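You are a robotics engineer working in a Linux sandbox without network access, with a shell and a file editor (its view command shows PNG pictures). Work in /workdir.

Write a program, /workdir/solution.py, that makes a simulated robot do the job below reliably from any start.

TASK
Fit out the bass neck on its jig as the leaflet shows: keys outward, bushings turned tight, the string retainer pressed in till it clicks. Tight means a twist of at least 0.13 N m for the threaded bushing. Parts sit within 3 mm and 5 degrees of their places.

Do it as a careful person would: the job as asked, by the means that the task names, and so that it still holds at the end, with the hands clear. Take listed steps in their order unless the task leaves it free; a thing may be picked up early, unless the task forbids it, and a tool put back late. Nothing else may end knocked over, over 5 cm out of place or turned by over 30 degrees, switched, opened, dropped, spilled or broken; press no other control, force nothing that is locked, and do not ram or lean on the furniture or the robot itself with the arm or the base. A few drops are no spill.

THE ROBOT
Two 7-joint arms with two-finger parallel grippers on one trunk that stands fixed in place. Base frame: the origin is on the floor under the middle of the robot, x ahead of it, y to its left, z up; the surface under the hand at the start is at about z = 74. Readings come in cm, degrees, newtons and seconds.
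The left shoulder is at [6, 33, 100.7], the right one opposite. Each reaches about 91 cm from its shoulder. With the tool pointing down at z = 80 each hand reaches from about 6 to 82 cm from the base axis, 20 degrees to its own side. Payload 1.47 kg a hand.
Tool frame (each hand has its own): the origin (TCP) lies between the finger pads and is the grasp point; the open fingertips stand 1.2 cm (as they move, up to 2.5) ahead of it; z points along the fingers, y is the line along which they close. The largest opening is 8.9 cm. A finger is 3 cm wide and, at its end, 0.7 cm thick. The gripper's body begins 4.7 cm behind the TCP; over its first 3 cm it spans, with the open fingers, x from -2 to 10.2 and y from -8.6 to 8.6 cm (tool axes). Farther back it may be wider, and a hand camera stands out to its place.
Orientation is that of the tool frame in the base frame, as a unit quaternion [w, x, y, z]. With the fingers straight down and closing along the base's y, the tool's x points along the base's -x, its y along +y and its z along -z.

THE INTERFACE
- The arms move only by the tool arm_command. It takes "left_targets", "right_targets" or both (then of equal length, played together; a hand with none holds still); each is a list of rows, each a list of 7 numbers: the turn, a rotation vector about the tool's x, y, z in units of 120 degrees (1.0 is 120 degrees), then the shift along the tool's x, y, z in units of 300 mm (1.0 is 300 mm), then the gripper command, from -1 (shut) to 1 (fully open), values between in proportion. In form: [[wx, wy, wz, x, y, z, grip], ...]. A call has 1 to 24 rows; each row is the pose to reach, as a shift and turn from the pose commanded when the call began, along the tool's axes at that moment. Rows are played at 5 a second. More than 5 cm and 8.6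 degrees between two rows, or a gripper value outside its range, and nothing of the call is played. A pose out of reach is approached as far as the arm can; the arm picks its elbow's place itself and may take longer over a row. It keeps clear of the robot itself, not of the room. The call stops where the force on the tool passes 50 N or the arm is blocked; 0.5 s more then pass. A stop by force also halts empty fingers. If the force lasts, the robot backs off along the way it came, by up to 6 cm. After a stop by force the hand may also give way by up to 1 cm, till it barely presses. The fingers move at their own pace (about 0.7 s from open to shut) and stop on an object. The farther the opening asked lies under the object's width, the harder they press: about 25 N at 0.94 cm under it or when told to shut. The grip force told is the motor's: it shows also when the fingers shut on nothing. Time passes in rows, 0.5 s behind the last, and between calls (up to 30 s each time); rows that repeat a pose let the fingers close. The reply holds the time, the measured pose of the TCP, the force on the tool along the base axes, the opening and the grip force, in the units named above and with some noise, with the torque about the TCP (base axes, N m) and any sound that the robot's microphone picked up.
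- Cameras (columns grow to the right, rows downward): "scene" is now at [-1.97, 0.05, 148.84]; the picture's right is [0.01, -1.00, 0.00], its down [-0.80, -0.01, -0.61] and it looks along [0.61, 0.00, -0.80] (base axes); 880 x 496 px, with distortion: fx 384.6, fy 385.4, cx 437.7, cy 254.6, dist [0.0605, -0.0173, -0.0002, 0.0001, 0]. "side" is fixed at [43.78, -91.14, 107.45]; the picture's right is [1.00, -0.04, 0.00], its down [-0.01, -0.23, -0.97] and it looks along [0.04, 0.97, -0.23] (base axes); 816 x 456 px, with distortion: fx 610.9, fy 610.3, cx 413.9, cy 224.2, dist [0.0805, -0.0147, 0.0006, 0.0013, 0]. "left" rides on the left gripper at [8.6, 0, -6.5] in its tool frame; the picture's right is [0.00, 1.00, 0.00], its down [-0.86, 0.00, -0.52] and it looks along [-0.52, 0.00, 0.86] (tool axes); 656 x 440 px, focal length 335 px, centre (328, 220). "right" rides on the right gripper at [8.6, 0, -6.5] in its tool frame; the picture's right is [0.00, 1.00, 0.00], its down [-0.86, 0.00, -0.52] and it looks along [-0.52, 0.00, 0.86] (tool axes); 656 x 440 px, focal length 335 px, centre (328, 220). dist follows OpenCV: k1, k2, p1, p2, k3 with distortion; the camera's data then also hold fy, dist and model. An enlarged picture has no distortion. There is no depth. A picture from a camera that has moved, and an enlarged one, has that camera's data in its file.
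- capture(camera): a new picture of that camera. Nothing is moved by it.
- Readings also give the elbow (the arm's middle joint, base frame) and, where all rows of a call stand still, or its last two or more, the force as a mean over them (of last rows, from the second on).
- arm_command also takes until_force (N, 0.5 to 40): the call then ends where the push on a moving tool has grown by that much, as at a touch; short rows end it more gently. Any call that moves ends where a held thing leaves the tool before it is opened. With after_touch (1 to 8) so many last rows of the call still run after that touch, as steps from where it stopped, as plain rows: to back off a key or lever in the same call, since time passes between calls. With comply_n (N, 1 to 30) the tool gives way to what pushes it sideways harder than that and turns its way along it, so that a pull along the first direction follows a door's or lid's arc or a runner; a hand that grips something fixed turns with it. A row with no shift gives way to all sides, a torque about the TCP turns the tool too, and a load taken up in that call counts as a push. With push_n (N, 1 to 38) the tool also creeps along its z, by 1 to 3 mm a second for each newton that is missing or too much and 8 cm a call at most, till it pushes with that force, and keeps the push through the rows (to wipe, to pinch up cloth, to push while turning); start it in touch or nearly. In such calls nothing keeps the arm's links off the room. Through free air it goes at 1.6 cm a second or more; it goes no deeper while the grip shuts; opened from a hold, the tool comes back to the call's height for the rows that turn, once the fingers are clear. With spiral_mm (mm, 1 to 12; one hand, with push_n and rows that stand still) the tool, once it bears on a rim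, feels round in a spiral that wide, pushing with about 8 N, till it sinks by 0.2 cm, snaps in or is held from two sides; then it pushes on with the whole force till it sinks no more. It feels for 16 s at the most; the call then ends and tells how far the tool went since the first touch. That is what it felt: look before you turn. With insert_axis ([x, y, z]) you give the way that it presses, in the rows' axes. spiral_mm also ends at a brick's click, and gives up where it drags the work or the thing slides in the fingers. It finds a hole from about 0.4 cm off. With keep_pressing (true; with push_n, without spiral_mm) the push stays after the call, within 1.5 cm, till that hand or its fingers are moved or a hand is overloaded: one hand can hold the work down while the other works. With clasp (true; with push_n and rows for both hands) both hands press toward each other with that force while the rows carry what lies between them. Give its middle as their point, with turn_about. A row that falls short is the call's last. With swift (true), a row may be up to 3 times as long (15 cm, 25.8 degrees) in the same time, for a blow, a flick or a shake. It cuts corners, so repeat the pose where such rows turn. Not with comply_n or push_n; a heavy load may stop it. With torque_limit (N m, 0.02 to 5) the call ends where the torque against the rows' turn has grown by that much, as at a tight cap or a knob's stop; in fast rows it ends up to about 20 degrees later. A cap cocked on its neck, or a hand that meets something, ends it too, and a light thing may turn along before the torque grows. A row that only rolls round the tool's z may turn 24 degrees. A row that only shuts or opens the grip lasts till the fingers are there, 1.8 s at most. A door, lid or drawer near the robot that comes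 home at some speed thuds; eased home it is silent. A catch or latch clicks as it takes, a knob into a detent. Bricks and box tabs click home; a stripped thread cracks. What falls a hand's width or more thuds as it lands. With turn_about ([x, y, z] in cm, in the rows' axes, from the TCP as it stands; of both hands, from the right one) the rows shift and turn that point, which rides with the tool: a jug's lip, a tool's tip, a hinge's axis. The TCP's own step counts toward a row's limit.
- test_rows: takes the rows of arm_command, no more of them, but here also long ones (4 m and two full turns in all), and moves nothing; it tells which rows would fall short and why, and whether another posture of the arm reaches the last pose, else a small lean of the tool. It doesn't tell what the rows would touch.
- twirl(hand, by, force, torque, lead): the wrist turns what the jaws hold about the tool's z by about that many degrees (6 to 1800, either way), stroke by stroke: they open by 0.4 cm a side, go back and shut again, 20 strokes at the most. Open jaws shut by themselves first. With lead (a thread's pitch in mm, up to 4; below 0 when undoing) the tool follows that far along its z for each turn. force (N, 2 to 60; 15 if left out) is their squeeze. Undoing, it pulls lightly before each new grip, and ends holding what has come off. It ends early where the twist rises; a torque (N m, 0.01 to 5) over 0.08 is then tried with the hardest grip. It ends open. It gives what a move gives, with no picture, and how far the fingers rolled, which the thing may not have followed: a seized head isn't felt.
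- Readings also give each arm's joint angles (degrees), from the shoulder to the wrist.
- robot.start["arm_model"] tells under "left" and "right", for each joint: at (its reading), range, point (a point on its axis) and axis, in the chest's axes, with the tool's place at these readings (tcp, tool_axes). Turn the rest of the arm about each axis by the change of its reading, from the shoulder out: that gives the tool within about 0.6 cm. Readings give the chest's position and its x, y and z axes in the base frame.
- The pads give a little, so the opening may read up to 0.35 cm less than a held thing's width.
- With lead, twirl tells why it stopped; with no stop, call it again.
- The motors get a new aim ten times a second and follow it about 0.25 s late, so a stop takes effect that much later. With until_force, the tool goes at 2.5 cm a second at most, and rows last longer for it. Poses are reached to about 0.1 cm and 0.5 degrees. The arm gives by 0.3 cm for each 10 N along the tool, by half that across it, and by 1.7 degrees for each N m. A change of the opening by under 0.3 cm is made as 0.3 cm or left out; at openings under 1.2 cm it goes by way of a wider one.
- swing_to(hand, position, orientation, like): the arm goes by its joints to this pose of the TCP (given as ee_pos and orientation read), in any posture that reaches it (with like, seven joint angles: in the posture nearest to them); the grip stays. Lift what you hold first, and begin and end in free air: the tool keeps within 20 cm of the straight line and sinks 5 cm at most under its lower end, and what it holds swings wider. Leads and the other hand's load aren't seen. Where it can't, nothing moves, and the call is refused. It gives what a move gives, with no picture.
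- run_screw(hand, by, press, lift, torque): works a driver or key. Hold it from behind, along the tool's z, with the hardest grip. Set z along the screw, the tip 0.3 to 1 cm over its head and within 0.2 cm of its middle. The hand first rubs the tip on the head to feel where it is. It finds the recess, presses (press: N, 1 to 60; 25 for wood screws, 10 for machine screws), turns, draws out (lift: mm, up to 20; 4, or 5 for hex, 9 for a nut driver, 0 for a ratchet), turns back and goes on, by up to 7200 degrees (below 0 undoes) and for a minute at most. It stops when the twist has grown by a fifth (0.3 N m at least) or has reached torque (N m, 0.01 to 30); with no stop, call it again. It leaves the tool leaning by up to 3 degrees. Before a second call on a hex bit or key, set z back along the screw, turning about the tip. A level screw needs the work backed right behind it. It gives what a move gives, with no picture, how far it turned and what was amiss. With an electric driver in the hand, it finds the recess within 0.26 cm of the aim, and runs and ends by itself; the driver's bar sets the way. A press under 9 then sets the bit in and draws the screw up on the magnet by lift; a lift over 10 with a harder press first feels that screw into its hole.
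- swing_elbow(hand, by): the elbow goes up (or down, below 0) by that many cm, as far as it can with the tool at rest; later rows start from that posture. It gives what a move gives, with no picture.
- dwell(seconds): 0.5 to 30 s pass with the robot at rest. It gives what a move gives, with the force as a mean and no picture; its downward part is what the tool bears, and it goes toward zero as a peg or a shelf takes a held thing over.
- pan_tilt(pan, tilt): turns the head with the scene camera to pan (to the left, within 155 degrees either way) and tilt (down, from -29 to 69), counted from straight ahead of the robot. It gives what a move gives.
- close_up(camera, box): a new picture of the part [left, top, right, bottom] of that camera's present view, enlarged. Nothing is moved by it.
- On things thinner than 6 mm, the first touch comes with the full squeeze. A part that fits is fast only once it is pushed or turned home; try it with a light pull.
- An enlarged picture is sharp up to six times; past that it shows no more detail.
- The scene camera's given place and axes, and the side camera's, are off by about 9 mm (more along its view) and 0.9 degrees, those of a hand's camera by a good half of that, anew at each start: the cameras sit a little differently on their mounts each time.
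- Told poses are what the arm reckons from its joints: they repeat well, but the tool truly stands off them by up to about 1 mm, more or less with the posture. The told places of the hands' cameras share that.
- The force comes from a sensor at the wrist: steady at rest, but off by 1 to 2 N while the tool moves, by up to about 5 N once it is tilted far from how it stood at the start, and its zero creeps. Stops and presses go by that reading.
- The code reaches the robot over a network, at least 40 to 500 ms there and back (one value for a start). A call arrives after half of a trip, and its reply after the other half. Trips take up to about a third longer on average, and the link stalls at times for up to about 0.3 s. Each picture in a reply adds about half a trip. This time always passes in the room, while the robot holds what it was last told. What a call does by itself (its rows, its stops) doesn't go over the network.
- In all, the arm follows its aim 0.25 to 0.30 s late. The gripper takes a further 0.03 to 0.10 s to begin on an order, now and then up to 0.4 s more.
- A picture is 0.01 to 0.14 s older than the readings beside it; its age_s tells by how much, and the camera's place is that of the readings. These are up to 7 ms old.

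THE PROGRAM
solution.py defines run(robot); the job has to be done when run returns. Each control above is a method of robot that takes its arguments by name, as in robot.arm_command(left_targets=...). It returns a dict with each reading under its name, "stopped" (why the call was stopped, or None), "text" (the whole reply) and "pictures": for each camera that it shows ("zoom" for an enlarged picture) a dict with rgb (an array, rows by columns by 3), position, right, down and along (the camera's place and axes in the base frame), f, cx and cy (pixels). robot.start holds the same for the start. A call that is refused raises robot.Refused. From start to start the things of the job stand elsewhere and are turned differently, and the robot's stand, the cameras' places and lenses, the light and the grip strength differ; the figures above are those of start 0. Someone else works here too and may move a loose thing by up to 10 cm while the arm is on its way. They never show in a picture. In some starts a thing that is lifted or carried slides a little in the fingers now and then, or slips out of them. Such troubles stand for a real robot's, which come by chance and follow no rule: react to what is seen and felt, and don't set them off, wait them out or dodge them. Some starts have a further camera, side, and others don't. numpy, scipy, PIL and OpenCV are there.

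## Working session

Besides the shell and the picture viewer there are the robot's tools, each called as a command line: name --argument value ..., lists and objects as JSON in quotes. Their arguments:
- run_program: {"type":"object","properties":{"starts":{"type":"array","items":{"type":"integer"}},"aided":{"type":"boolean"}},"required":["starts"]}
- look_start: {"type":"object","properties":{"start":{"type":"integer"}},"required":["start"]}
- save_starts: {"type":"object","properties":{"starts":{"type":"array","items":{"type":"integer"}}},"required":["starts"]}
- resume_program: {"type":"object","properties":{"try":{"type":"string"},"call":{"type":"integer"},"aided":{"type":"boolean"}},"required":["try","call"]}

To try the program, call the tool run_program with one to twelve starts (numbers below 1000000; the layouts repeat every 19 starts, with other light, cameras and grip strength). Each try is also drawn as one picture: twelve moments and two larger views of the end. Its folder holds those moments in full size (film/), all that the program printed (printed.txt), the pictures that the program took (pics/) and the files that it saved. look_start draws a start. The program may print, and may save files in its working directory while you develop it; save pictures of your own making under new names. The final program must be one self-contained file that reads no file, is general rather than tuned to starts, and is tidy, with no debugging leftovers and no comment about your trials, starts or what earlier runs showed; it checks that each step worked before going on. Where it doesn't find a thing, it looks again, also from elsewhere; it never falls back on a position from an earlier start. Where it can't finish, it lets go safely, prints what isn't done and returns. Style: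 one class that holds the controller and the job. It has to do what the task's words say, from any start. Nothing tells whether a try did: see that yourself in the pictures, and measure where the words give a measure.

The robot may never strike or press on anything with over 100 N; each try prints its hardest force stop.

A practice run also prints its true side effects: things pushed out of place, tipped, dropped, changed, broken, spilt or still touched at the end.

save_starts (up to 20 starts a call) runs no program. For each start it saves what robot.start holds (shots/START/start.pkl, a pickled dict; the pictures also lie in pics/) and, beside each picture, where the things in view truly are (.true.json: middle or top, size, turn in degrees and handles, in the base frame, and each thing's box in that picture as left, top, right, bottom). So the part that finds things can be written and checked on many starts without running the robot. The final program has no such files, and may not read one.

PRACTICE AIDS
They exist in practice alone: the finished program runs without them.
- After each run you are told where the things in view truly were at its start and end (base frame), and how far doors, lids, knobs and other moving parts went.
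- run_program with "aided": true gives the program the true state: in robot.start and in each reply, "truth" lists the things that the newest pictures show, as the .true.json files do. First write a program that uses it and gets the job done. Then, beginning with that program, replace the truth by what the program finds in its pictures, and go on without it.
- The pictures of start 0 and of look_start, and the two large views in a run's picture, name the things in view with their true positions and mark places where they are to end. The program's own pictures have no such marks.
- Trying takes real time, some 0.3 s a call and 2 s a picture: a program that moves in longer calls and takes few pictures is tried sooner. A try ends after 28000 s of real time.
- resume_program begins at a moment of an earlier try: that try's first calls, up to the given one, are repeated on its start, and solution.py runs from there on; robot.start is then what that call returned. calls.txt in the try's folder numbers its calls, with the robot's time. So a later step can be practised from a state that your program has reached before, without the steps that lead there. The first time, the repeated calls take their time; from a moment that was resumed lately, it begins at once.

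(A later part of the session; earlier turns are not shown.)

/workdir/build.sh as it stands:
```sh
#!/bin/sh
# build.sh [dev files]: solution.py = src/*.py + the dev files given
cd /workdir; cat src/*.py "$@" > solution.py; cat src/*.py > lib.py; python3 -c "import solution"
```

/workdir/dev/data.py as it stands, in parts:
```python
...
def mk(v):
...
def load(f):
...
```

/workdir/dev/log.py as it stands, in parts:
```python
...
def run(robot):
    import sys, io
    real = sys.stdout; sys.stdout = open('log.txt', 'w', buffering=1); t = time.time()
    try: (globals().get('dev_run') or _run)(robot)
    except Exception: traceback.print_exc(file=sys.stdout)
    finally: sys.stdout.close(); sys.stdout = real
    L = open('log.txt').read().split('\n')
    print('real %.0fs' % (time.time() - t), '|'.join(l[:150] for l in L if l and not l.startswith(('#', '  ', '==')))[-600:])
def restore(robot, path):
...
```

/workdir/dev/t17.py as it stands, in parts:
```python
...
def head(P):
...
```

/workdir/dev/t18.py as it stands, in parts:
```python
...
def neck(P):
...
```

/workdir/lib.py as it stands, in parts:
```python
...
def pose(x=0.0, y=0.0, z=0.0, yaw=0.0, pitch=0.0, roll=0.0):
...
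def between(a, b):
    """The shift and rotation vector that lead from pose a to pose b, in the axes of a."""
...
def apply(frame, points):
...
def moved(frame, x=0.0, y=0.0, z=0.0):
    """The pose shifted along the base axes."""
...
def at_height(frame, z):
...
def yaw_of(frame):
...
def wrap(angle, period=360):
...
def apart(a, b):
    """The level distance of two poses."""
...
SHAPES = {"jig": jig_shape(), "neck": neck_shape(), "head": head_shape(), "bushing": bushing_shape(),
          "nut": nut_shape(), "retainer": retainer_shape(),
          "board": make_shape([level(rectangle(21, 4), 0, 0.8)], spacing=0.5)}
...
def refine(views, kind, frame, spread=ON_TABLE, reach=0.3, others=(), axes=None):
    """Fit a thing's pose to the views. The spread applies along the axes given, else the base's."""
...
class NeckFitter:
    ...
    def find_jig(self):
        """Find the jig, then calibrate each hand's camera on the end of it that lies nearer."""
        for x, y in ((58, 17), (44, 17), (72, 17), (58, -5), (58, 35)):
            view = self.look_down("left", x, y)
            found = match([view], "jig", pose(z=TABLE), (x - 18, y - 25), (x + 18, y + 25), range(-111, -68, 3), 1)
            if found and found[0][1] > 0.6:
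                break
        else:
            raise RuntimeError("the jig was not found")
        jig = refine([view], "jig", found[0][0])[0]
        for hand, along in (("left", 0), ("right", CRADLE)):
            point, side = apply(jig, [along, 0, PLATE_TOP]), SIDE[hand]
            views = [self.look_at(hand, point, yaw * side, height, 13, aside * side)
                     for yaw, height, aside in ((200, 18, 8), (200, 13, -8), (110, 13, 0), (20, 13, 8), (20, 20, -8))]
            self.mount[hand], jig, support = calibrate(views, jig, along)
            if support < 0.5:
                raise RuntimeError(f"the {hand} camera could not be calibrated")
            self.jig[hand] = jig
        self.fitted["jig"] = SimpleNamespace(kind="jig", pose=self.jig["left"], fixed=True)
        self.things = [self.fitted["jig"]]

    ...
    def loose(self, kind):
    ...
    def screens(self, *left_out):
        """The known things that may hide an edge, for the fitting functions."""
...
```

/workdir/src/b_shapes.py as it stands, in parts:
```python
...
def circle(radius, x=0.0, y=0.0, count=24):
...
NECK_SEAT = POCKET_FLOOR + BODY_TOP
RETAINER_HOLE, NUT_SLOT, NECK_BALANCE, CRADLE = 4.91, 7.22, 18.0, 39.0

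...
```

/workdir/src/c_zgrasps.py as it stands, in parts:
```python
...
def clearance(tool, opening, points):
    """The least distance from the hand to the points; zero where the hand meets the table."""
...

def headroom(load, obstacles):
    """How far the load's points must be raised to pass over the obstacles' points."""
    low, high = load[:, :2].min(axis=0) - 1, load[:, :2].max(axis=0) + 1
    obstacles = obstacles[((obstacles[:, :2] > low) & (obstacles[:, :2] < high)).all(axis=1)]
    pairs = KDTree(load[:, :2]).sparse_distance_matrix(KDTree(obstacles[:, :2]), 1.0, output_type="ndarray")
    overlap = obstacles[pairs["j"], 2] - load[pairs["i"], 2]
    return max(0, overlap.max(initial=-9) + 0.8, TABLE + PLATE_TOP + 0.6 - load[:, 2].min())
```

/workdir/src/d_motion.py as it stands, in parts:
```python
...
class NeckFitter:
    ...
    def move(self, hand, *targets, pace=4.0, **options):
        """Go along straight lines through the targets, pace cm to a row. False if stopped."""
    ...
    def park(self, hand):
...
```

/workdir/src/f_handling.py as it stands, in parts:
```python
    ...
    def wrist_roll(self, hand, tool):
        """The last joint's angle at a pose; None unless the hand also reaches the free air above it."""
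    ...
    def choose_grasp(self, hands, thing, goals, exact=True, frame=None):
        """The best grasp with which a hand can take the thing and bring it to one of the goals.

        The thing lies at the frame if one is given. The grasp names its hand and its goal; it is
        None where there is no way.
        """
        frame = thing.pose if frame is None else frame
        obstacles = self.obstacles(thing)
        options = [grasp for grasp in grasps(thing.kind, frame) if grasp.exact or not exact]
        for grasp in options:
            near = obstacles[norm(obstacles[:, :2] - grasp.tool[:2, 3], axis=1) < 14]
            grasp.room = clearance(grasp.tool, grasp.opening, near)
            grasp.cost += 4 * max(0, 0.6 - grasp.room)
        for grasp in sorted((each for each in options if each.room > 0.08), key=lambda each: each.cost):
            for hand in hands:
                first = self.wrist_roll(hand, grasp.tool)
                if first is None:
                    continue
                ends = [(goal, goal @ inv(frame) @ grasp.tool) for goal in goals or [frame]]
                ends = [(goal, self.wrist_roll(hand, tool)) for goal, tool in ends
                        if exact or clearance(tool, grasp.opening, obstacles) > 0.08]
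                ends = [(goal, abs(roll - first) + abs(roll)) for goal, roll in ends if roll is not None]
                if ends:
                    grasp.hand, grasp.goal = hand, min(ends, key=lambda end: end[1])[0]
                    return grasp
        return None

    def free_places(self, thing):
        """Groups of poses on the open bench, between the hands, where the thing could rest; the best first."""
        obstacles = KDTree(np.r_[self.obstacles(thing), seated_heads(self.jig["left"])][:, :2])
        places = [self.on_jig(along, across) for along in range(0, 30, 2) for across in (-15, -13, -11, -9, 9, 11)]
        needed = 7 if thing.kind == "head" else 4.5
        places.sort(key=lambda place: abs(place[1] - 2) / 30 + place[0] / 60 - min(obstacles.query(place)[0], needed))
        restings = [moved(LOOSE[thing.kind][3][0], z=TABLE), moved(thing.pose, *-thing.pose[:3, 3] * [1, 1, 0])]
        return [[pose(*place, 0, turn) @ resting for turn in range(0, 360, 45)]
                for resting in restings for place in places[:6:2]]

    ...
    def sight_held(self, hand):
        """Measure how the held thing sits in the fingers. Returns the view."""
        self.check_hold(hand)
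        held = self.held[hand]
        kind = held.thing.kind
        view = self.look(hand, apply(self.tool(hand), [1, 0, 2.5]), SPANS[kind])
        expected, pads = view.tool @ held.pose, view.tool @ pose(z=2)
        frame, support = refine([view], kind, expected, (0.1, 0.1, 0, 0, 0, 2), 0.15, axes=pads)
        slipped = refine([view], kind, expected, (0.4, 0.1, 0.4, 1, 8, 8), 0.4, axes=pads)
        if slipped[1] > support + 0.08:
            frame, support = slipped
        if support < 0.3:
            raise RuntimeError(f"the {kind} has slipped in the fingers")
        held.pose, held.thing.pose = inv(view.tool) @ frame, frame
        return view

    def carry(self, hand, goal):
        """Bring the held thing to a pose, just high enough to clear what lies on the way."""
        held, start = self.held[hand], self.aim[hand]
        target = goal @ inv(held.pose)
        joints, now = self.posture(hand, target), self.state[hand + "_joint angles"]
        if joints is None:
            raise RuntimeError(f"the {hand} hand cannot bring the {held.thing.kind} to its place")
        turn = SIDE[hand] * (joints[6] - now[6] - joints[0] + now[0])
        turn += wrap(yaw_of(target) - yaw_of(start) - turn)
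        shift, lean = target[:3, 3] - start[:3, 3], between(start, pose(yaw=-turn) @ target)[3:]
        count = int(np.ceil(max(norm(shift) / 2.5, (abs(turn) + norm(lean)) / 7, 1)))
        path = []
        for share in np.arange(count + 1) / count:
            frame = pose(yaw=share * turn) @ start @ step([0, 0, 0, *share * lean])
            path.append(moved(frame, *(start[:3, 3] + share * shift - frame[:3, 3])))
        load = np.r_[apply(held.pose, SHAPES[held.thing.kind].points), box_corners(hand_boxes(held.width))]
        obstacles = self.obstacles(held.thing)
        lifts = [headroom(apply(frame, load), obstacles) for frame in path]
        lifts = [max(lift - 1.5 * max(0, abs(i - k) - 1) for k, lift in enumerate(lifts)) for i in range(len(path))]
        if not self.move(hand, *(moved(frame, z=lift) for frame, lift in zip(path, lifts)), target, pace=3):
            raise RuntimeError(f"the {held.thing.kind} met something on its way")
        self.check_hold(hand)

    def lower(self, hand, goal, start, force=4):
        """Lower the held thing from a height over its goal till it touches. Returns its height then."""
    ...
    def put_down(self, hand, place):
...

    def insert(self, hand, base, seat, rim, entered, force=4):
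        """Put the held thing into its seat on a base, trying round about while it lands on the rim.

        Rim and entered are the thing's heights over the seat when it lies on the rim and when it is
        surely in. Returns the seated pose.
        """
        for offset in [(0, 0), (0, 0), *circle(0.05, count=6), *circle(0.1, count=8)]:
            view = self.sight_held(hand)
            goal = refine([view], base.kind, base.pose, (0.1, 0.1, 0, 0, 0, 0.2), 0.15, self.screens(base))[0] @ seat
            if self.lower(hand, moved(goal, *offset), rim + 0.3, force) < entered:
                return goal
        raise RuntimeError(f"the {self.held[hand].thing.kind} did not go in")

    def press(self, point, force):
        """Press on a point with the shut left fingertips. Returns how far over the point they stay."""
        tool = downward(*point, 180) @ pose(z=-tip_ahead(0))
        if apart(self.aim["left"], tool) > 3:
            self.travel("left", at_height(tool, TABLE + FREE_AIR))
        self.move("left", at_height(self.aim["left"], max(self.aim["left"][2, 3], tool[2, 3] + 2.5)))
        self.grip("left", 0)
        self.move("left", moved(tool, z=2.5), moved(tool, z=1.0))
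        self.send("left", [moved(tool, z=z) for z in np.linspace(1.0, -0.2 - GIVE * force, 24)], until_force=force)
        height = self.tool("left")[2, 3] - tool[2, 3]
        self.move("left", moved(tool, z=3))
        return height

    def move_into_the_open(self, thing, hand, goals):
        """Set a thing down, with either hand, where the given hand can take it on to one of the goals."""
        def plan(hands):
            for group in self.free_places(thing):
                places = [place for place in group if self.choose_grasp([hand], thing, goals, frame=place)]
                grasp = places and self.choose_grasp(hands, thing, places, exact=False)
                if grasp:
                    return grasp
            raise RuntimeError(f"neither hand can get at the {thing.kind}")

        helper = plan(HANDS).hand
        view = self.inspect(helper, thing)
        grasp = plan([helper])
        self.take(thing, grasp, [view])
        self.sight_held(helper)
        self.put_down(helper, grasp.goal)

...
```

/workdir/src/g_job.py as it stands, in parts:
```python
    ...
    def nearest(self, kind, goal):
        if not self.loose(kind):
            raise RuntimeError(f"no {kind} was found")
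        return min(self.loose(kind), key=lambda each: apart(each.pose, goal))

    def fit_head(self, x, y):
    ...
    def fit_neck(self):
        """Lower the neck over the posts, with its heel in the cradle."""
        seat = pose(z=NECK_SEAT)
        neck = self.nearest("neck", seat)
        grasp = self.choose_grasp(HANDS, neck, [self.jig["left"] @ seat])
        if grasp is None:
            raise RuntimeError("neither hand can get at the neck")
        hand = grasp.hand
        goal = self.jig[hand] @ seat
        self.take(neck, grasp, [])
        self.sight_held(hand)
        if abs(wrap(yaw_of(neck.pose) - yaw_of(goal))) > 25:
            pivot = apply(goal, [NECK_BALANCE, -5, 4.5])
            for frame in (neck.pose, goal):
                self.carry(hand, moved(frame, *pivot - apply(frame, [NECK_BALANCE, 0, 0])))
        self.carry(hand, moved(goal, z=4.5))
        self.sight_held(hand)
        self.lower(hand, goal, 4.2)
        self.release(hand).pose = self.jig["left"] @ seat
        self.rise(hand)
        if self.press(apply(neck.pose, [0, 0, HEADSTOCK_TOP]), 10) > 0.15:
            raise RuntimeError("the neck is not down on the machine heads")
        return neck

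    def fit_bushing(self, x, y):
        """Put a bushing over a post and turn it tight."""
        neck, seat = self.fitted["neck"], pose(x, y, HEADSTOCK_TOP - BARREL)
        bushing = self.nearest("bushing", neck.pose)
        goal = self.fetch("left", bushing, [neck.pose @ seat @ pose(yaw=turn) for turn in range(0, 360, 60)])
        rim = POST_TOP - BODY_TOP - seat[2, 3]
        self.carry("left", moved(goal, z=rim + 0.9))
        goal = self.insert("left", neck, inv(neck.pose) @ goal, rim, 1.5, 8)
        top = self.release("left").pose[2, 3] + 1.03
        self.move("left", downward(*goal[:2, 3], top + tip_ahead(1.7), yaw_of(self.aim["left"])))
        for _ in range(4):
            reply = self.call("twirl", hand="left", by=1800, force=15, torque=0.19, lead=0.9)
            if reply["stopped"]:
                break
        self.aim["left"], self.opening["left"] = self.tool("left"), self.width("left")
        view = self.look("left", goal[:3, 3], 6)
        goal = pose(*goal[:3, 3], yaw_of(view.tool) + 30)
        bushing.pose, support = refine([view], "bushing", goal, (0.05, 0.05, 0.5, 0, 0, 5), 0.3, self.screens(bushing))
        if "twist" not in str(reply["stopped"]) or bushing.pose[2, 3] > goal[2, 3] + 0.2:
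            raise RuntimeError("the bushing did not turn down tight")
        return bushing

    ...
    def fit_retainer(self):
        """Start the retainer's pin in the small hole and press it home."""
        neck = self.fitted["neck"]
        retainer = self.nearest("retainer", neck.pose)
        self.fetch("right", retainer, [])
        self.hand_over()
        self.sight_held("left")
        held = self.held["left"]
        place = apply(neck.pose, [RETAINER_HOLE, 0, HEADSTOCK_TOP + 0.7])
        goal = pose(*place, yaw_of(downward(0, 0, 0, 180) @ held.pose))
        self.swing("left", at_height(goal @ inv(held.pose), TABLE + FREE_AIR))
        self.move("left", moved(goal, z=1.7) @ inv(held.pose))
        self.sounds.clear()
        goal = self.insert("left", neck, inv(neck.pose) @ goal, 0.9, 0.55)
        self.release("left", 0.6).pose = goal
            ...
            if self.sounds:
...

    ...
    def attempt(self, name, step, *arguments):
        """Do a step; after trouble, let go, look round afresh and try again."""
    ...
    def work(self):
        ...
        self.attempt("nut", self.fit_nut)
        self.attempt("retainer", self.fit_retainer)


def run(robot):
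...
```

View /tmp/a.png

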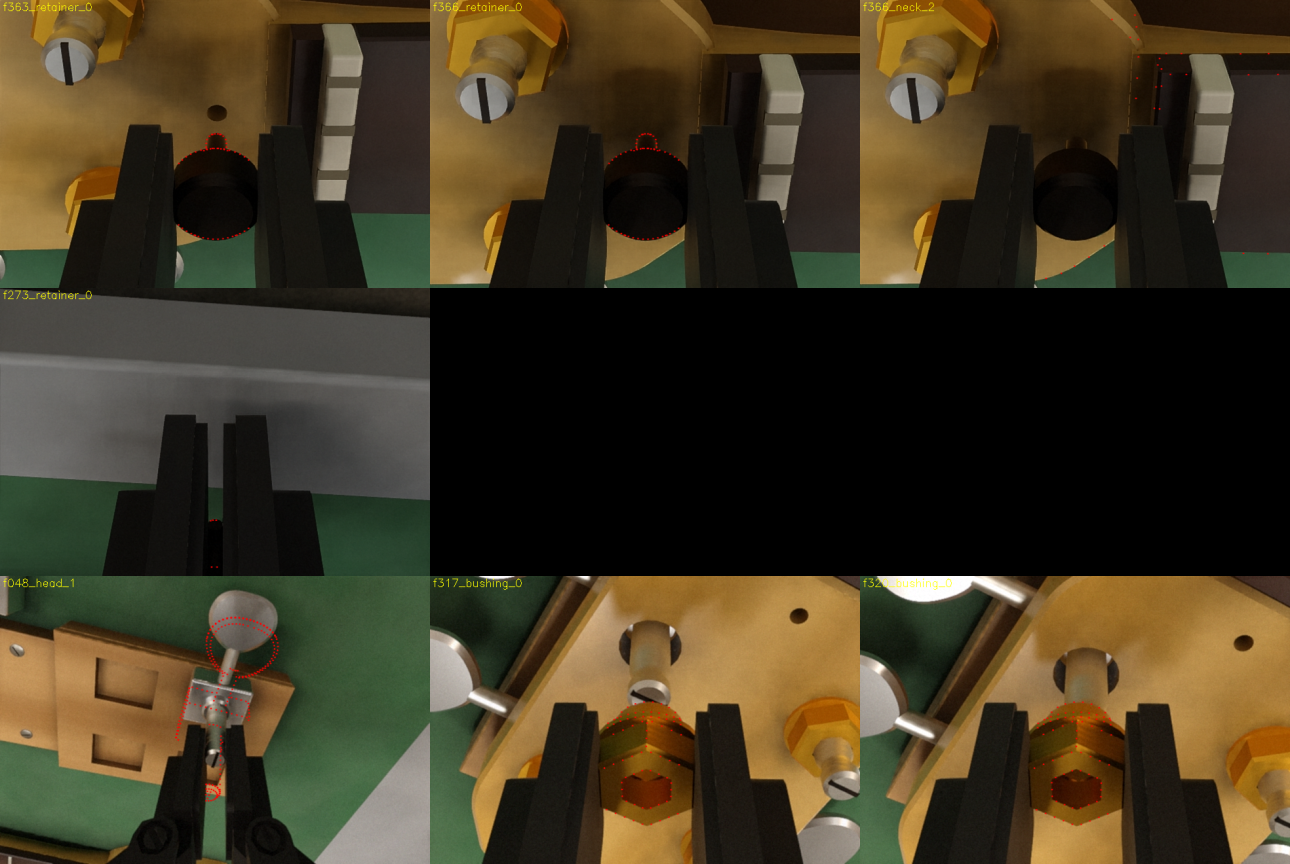

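```bash
cd /workdir/dev && cat data.py && cat > t20.py <<'EOF'
from data import *
R='/workdir/runs/014_start1'
d=pickle.load(open(R+'/f048_head_1.pkl','rb')); v=mk(pickle.load(open(R+'/v048.pkl','rb')))
ax=d['axes']
res=[]
for z in (0,.5,1,1.5,2):
  for x in (-.7,0,.7):
    st=ax@pose(x,0,z)@inv(ax)@d['frame']
    T,s=refine([v],'head',st,(0.4,0.1,0.4,1,8,8),0.4,axes=ax)
    res.append((s,x,z,np.r_[(inv(ax) @ T)[:3, 3] - (inv(ax) @ d['frame'])[:3, 3], ax[:3, :3].T @ d['frame'][:3, :3] @ between(d['frame'], T)[3:]]))
for r in sorted(res,key=lambda r:-r[0])[:6]: print('%.2f'%r[0],r[1:])
# posts
for run in (1,3):
  R='/workdir/runs/014_start%d'%run
  for f in sorted(glob.glob(R+'/f*_neck_2.pkl')):
    d=pickle.load(open(f,'rb')); n=d['views'][-1]
    if not os.path.exists(R+'/f%03d_bushing_0.pkl'%n): continue
    v=mk(pickle.load(open(R+'/v%03d.pkl'%n,'rb'))); b=pickle.load(open(R+'/f%03d_bushing_0.pkl'%n,'rb'))['T']
    hs=[o for o in d['others'] if len(o[1])==6]
    h=min(hs,key=lambda o:apart(o[0],b))
    others=[o for o in d['others'] if o is not h]+[(d['frame'],SHAPES['neck'].planes,0.08)]
    T,s=refine([v],'head',h[0],(0.1,0.1,0,0,0,0.2),0.15,others)
    hole=(d['T']@inv(d['frame'])@h[0])
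    print(run,n,'post',T[:2,3],'%.2f'%s,'hole',hole[:2,3],'post-hole',T[:2,3]-hole[:2,3], 'bz %.2f'%b[2,3])
EOF
python3 t20.py
```

```text
import sys; sys.path.insert(0,'/workdir')
from lib import *
import pickle,time,glob
np.set_printoptions(precision=2,suppress=True,linewidth=200)
def mk(v):
    v=SimpleNamespace(**v); v.soft=cv2.GaussianBlur(np.sqrt(v.rgb.astype(np.float32)), (0, 0), 0.9); return v
def load(f):
    d=pickle.load(open(f,'rb')); d['V']={k:mk(v) for k,v in d['V'].items()}; return d
def tile(ims,f,cols=3,w=656):
    ims=[cv2.resize(i,(w,int(w*i.shape[0]/i.shape[1])),interpolation=cv2.INTER_AREA) for i in ims]
    h=max(i.shape[0] for i in ims); ims=[np.pad(i,((0,h-i.shape[0]),(0,0),(0,0))) for i in ims]
    while len(ims)%cols: ims.append(0*ims[0])
    cv2.imwrite(f,np.vstack([np.hstack(ims[i:i+cols]) for i in range(0,len(ims),cols)])[...,::-1])
def draw(v,kind,T,im=None,others=(),col=(255,0,0),r=10):
    im=v.rgb.copy() if im is None else im; sh=SHAPES[kind]
    s=outline_from(sh,apply(inv(T),v.camera[:3,3])); s[s]=in_sight(v,apply(T,sh.points[s]),others)
    for p in project(v,apply(inv(v.camera)@T,sh.points[s])): cv2.circle(im,(int(p[0]*16),int(p[1]*16)),r,col,-1,cv2.LINE_AA,4)
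    return im
NAMES={'machine head':'head','threaded bushing':'bushing','bone nut':'nut','string retainer':'retainer','bass neck':'neck','bushing board':'board'}
def true_pose(t):
    k=NAMES[t['name']]; x,y,z=t['centre']; T=pose(x,y,t['foot_top_z'][0],t['yaw'])
    if k=='head': T=T@pose(0,2.15)
    if k=='neck': T=T@pose(-18.25)
    if k=='retainer': T=pose(x,y,z,t['yaw'])
    return k,T
def full(f):
    d=load(f); c=pickle.load(open(f.replace('data','cal'),'rb'))
    for v in d['V'].values(): v.camera=v.tool@(c['ml'] if v.hand=='left' else c['mr'])
    d['J']=c['J']; d['true']=[true_pose(t) for t in d['T'] if t['name'] in NAMES]
    return d
0.81 (0.7, 1, array([ 0.85,  0.06,  0.99, -0.17, -0.15, -0.23]))
0.80 (0.7, 1.5, array([ 0.85,  0.06,  0.99, -0.18, -0.13, -0.23]))
0.80 (0, 2, array([ 0.85,  0.06,  1.  , -0.19, -0.08, -0.23]))
0.73 (0.7, 0.5, array([ 0.9 ,  0.03,  0.95,  1.23,  1.07, -0.24]))
0.53 (0.7, 2, array([ 0.58,  0.04,  1.32, -0.06, -7.58,  1.07]))
0.44 (0, 1.5, array([ 0.22, -0.12,  0.71,  1.84, -9.59,  0.34]))Traceback (most recent call last):
  File "/workdir/dev/t20.py", line 17, in <module>
    if not os.path.exists(R+'/f%03d_bushing_0.pkl'%n): continue
           ^^
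NameError: name 'os' is not defined. Did you mean: 's'? Or did you forget to import 'os'?
```

```bash
cd /workdir/dev && sed -i 's/^import pickle,time,glob/import pickle,time,glob,os/' data.py && python3 t20.py | tail -n +7; cd ..; for s in 1 3; do ./lg 14:$s "== fit_bushing" 150 | grep -A1 "'uf': 8" | grep -v "^--" | paste - - | cut -c1-140| sed 's/move<lower//; s/yaw.*TOUCH//'; done
```

```text
1 229 post [58.84 13.45] 0.89 hole [58.8  13.43] post-hole [0.04 0.02] bz 81.02
1 247 post [63.74 13.47] 0.91 hole [63.7  13.53] post-hole [ 0.04 -0.06] bz 80.98
1 282 post [58.76  8.48] 0.82 hole [58.72  8.51] post-hole [ 0.04 -0.03] bz 80.95
1 317 post [63.79  8.48] 0.86 hole [63.81  8.53] post-hole [-0.02 -0.05] bz 80.95
1 320 post [63.76  8.51] 0.91 hole [63.78  8.54] post-hole [-0.02 -0.03] bz 79.97
1 323 post [63.78  8.5 ] 0.94 hole [63.8   8.53] post-hole [-0.02 -0.02] bz 79.82
3 128 post [58.79 13.43] 0.90 hole [58.74 13.5 ] post-hole [ 0.05 -0.06] bz 80.96
3 147 post [63.8  13.44] 0.91 hole [63.84 13.5 ] post-hole [-0.03 -0.06] bz 81.04
3 150 post [63.83 13.44] 0.87 hole [63.87 13.42] post-hole [-0.04  0.02] bz 79.81
3 153 post [63.81 13.44] 0.85 hole [63.85 13.43] post-hole [-0.04  0.01] bz 79.94
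3 156 post [63.82 13.44] 0.85 hole [63.73 13.48] post-hole [ 0.1  -0.05] bz 79.80
3 191 post [58.79  8.47] 0.82 hole [58.76  8.48] post-hole [ 0.03 -0.01] bz 81.00
3 226 post [63.83  8.5 ] 0.95 hole [63.83  8.5 ] post-hole [-0.01 -0.  ] bz 80.96
3 229 post [63.83  8.47] 0.82 hole [63.82  8.49] post-hole [ 0.01 -0.02] bz 79.80
3 232 post [63.83  8.47] 0.86 hole [63.82  8.49] post-hole [ 0.02 -0.02] bz 79.74
#231 535s  l n=16 {'uf': 8} [58.81 13.48 81.38] 	 -> lower 0.671
#249 704s  l n=16 {'uf': 8} [63.78 13.55 81.29] 	 -> lower 0.581
#284 923s  l n=16 {'uf': 8} [58.82 8.56 81.32] 	 -> lower 0.611
#319 1135s  l n=16 {'uf': 8} [64. 8.45 83.46] 	 -> lower 2.751
#322 1139s  l n=16 {'uf': 8} [63.88 8.51 83.31] 	 -> lower 2.601
#325 1145s  l n=16 {'uf': 8} [63.82 8.53 81.25] 	 -> lower 0.541
#130 262s  l n=16 {'uf': 8} [58.77 13.49 81.23] 	 -> lower 0.521
#149 444s  l n=16 {'uf': 8} [63.9 13.42 83.3 ] 	 -> lower 2.592
#152 448s  l n=16 {'uf': 8} [64.01 13.29 83.43] 	 -> lower 2.722
#155 452s  l n=16 {'uf': 8} [63.91 13.4 83.29] 	 -> lower 2.582
#158 458s  l n=16 {'uf': 8} [63.82 13.49 81.24] 	 -> lower 0.531
#193 669s  l n=16 {'uf': 8} [58.78 8.47 81.59] 	 -> lower 0.546
#228 883s  l n=16 {'uf': 8} [63.87 8.52 83.29] 	 -> lower 2.581
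#231 887s  l n=16 {'uf': 8} [63.86 8.54 83.23] 	 -> lower 2.521
#234 893s  l n=16 {'uf': 8} [63.81 8.54 81.21] 	 -> lower 0.501
```

```bash
cd /workdir; ./lg 14:1 "^#315" 150 | sed '/^#326/q' | grep "^#\|fit" | grep -v "d \[.*\]x" | cut -c1-120;  ./lg 14:3 "^#145" 150 | sed '/^#159/q' | grep "^#" | cut -c1-120
```

```text
#315 1128s move<take l n=3 [46.36 0.97 78.69] yaw 75.1 tilt 0.4 w 1.68 F [0.9, -0.1, 0.6] 
#316 1131s move<carry l n=11 [63.85 8.44 84.44] yaw 119.7 tilt 0.1 w 1.68 F [0.6, 0.3, 0.8] 
 fit sight_held bushing [317] sup 0.98 [63.79 8.45 80.95] yaw 89.8 d [-0.04 0.04 0 0. 0 0.02]
 fit sight_held bushing [317] sup 0.75 [63.82 8.39 81.09] yaw 89.8 d [ 0.03 0.05 -0.13 -0.16 -5.14 0.06]
 fit insert neck [317] sup 0.66 [61.31 11.03 76.6 ] yaw -90.0 d [-0.03 0.04 0 0. 0 0.02]
#318 1133s move<lower l n=2 [63.85 8.43 83.92] yaw 119.7 tilt 0.1 w 1.68 F [0.9, -0.4, 0.8] 
#319 1135s move<lower l n=16 {'uf': 8} [64. 8.45 83.46] yaw 119.7 tilt 0.1 w 1.68 F [0.2, 0.1, 1.5] r6 TOUCH
 fit sight_held bushing [320] sup 0.97 [63.94 8.47 79.97] yaw 89.7 d [0 0 0 0. 0 0.08]
 fit sight_held bushing [320] sup 0.97 [63.93 8.48 79.97] yaw 89.7 d [-0.01 0 0 0.05 -0.41 0.08]
 fit insert neck [320] sup 0.60 [61.28 11.04 76.6 ] yaw -90.0 d [-0.04 0.01 0 0. 0 0.05]
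#321 1137s move<lower l n=2 [63.87 8.5 83.85] yaw 120.3 tilt 0.1 w 1.68 F [0.5, 0.0, 0.4] 
#322 1139s move<lower l n=16 {'uf': 8} [63.88 8.51 83.31] yaw 120.3 tilt 0.1 w 1.68 F [0.1, 0.2, 0.9] r6 TOUCH
 fit sight_held bushing [323] sup 0.97 [63.82 8.53 79.82] yaw 90.1 d [0 0 0 0 0 0.07]
 fit sight_held bushing [323] sup 0.97 [63.8 8.54 79.82] yaw 90.1 d [-0.02 0 0. -0.04 -0.72 0.05]
 fit insert neck [323] sup 0.61 [61.3 11.03 76.6 ] yaw -90.0 d [-0.03 0.03 0 0. 0 0.01]
#324 1141s move<lower l n=2 [63.88 8.5 83.84] yaw 120.3 tilt 0.1 w 1.68 F [0.8, -0.3, 0.8] 
#325 1145s move<lower l n=16 {'uf': 8} [63.82 8.53 81.25] yaw 120.3 tilt 0.1 w 1.68 F [0.3, 0.0, 1.7] r14 TOUCH
#326 1146s grip<release l n=2 [63.82 8.53 81.25] yaw 120.3 tilt 0.1 w 2.73 F [0.6, 0.1, 0.9] 
#145 436s move<take l n=3 [ 53.42 -11.07 78.74] yaw 40.0 tilt 0.1 w 1.68 F [-0.2, -0.1, 0.2] 
#146 440s move<carry l n=15 [63.83 13.5 84.53] yaw 119.9 tilt 0.3 w 1.68 F [-0.2, -0.5, 0.1] 
#148 442s move<lower l n=2 [63.86 13.48 83.93] yaw 119.9 tilt 0.3 w 1.68 F [-0.2, -0.4, 0.3] 
#149 444s move<lower l n=16 {'uf': 8} [63.9 13.42 83.3 ] yaw 119.9 tilt 0.3 w 1.68 F [-0.6, 0.0, 0.5] r6 TOUCH
#151 446s move<lower l n=2 [63.92 13.35 83.87] yaw 119.9 tilt 0.3 w 1.68 F [-0.2, -0.4, 0.2] 
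#152 448s move<lower l n=16 {'uf': 8} [64.01 13.29 83.43] yaw 119.9 tilt 0.3 w 1.68 F [-0.4, -0.5, 0.7] r6 TOUCH
#154 450s move<lower l n=2 [63.92 13.46 83.84] yaw 119.4 tilt 0.3 w 1.68 F [0.0, -0.4, 0.1] 
#155 452s move<lower l n=16 {'uf': 8} [63.91 13.4 83.29] yaw 119.4 tilt 0.3 w 1.68 F [-0.7, -0.3, 0.5] r6 TOUCH
#157 454s move<lower l n=2 [63.8 13.44 83.91] yaw 119.6 tilt 0.3 w 1.68 F [-0.4, -0.4, -0.2] 
#158 458s move<lower l n=16 {'uf': 8} [63.82 13.49 81.24] yaw 119.6 tilt 0.4 w 1.68 F [-0.2, -0.2, 0.6] r15 TOUCH
#159 459s grip<release l n=2 [63.82 13.49 81.24] yaw 119.6 tilt 0.4 w 2.73 F [0.1, -0.2, 0.5] 
```

```bash
cd /workdir && python3 - <<'EOF'
def sub(p, old, new, n=1):
    s=open(p).read(); assert old in s, (p, old); open(p,'w').write(s.replace(old,new,n))
sub('src/b_shapes.py','4.91, 7.22, 18.0, 39.0','4.91, 7.22, 17.3, 39.0')
sub('src/c_zgrasps.py','''def headroom(load, obstacles):
    """How far the load's points must be raised to pass over the obstacles' points."""''','''def headroom(load, obstacles, margin):
    """How far the load's points must be raised to pass over the obstacles' points by the margin."""''')
sub('src/c_zgrasps.py','overlap.max(initial=-9) + 0.8,','overlap.max(initial=-9) + margin,')
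p='src/f_handling.py'
sub(p,'''        lifts = [headroom(apply(frame, load), obstacles) for frame in path]''','''        margin = 2.8 if held.thing.kind == "neck" else 0.8
        lifts = [headroom(apply(frame, load), obstacles, margin) for frame in path]''')
s=open(p).read()
a=s.index('        for grasp in sorted((each for each in options if each.room'); b=s.index('    def free_places')
s=s[:a]+'''        best, least = None, np.inf
        for grasp in sorted((each for each in options if each.room > 0.08), key=lambda each: each.cost):
            for rank, hand in enumerate(hands):
                first = self.wrist_roll(hand, grasp.tool) if grasp.cost + rank / 2 < least else None
                for goal in [] if first is None else goals or [frame]:
                    tool = goal @ inv(frame) @ grasp.tool
                    last = self.wrist_roll(hand, tool)
                    if last is None or not (exact or clearance(tool, grasp.opening, obstacles) > 0.08):
                        continue
                    cost = grasp.cost + rank / 2 + abs(last - first) / 150 + abs(last) / 500
                    if cost < least:
                        best, least, grasp.hand, grasp.goal = grasp, cost, hand, goal
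        return best

'''+s[b:]
a=s.index('        slipped = refine([view], kind, expected'); b=s.index('        if support < 0.3:\n            raise RuntimeError(f"the {kind} has slipped')
s=s[:a]+'''        slides = [(0, 0)] if support > 0.7 else [(x, z) for x in (0, -0.7, 0.7) for z in (0, 0.5, 1, 1.5)]
        fits = [refine([view], kind, view.tool @ moved(held.pose, x, 0, z), (0.4, 0.1, 0.4, 1, 8, 8), 0.4, axes=pads)
                for x, z in slides]
        frame, support = max([(frame, support + 0.08), *fits], key=lambda fit: fit[1])
'''+s[b:]
s=s.replace('''        if support < 0.3:
            raise RuntimeError(f"the {kind} has slipped''','''        if support < 0.5:
            raise RuntimeError(f"the {kind} has slipped''')
s=s.replace('''        self.sight_held(helper)
        self.put_down(helper, grasp.goal)''','''        self.put_down(helper, grasp.goal)''')
a=s.index('    def insert(self'); b=s.index('    def press(self')
s=s[:a]+'''    def insert(self, hand, base, seat, rim, entered, force=4):
        """Put the held thing into its seat on a base, trying round about while it lands on the rim.

        Rim and entered are the thing's heights over the seat when it lies on the rim and when it is
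        surely in. Returns the seated pose.
        """
        for offset in [(0, 0), (0, 0), *circle(0.05, count=6), *circle(0.1, count=8)]:
            view = self.sight_held(hand)
            goal = refine([view], base.kind, base.pose, (0.1, 0.1, 0, 0, 0, 0.2), 0.15, self.screens(base))[0] @ seat
            if self.lower(hand, moved(goal, *offset), rim + 0.3, force) < entered:
                return goal
            self.move(hand, at_height(self.aim[hand], (goal @ inv(self.held[hand].pose))[2, 3] + rim + 0.7), pace=1)
        raise RuntimeError(f"the {self.held[hand].thing.kind} did not go in")

'''+s[b:]
open(p,'w').write(s)
p='src/g_job.py'
sub(p,'''        return min(self.loose(kind), key=lambda each: apart(each.pose, goal))''','''        return min(self.loose(kind), key=lambda each: apart(each.pose, goal)
                   + (kind == "head") * abs(wrap(yaw_of(each.pose) - yaw_of(goal))) / 10)''')
sub(p,'[NECK_BALANCE, -5, 4.5]','[NECK_BALANCE, -5, 6.5]')
sub(p,'''        self.carry(hand, moved(goal, z=4.5))
        self.sight_held(hand)
        self.lower(hand, goal, 4.2)''','''        self.carry(hand, moved(goal, z=6.5))
        self.sight_held(hand)
        self.lower(hand, goal, 4.5)''')
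sub(p,'''        goal = self.insert("left", neck, inv(neck.pose) @ goal, rim, 1.5, 8)''','''        head = min((thing for thing in self.things if thing.kind == "head"), key=lambda each: apart(each.pose, goal))
        goal = self.insert("left", head, inv(head.pose) @ goal, rim, 1.5, 8)''')
sub(p,'''inv(neck.pose) @ goal, 0.9, 0.55)''','''inv(neck.pose) @ goal, 0.9, 0.45, 10)''')
sub(p,'''        self.attempt("retainer", self.fit_retainer)
''','''        self.attempt("retainer", self.fit_retainer)
        self.park("left")
''')
sub('dev/log.py',"print('real %.0fs' % (time.time() - t), '|'.join(l[:150] for l in L if l and not l.startswith(('#', '  ', '==')))[-600:])","print('real %.0fs' % (time.time() - t), '|'.join(l[:90] for l in L if l and not l.startswith(('#', '  ', '==', 'Traceb')))[-400:])")
EOF
./build.sh dev/log.py
```

```text
(no output)
```

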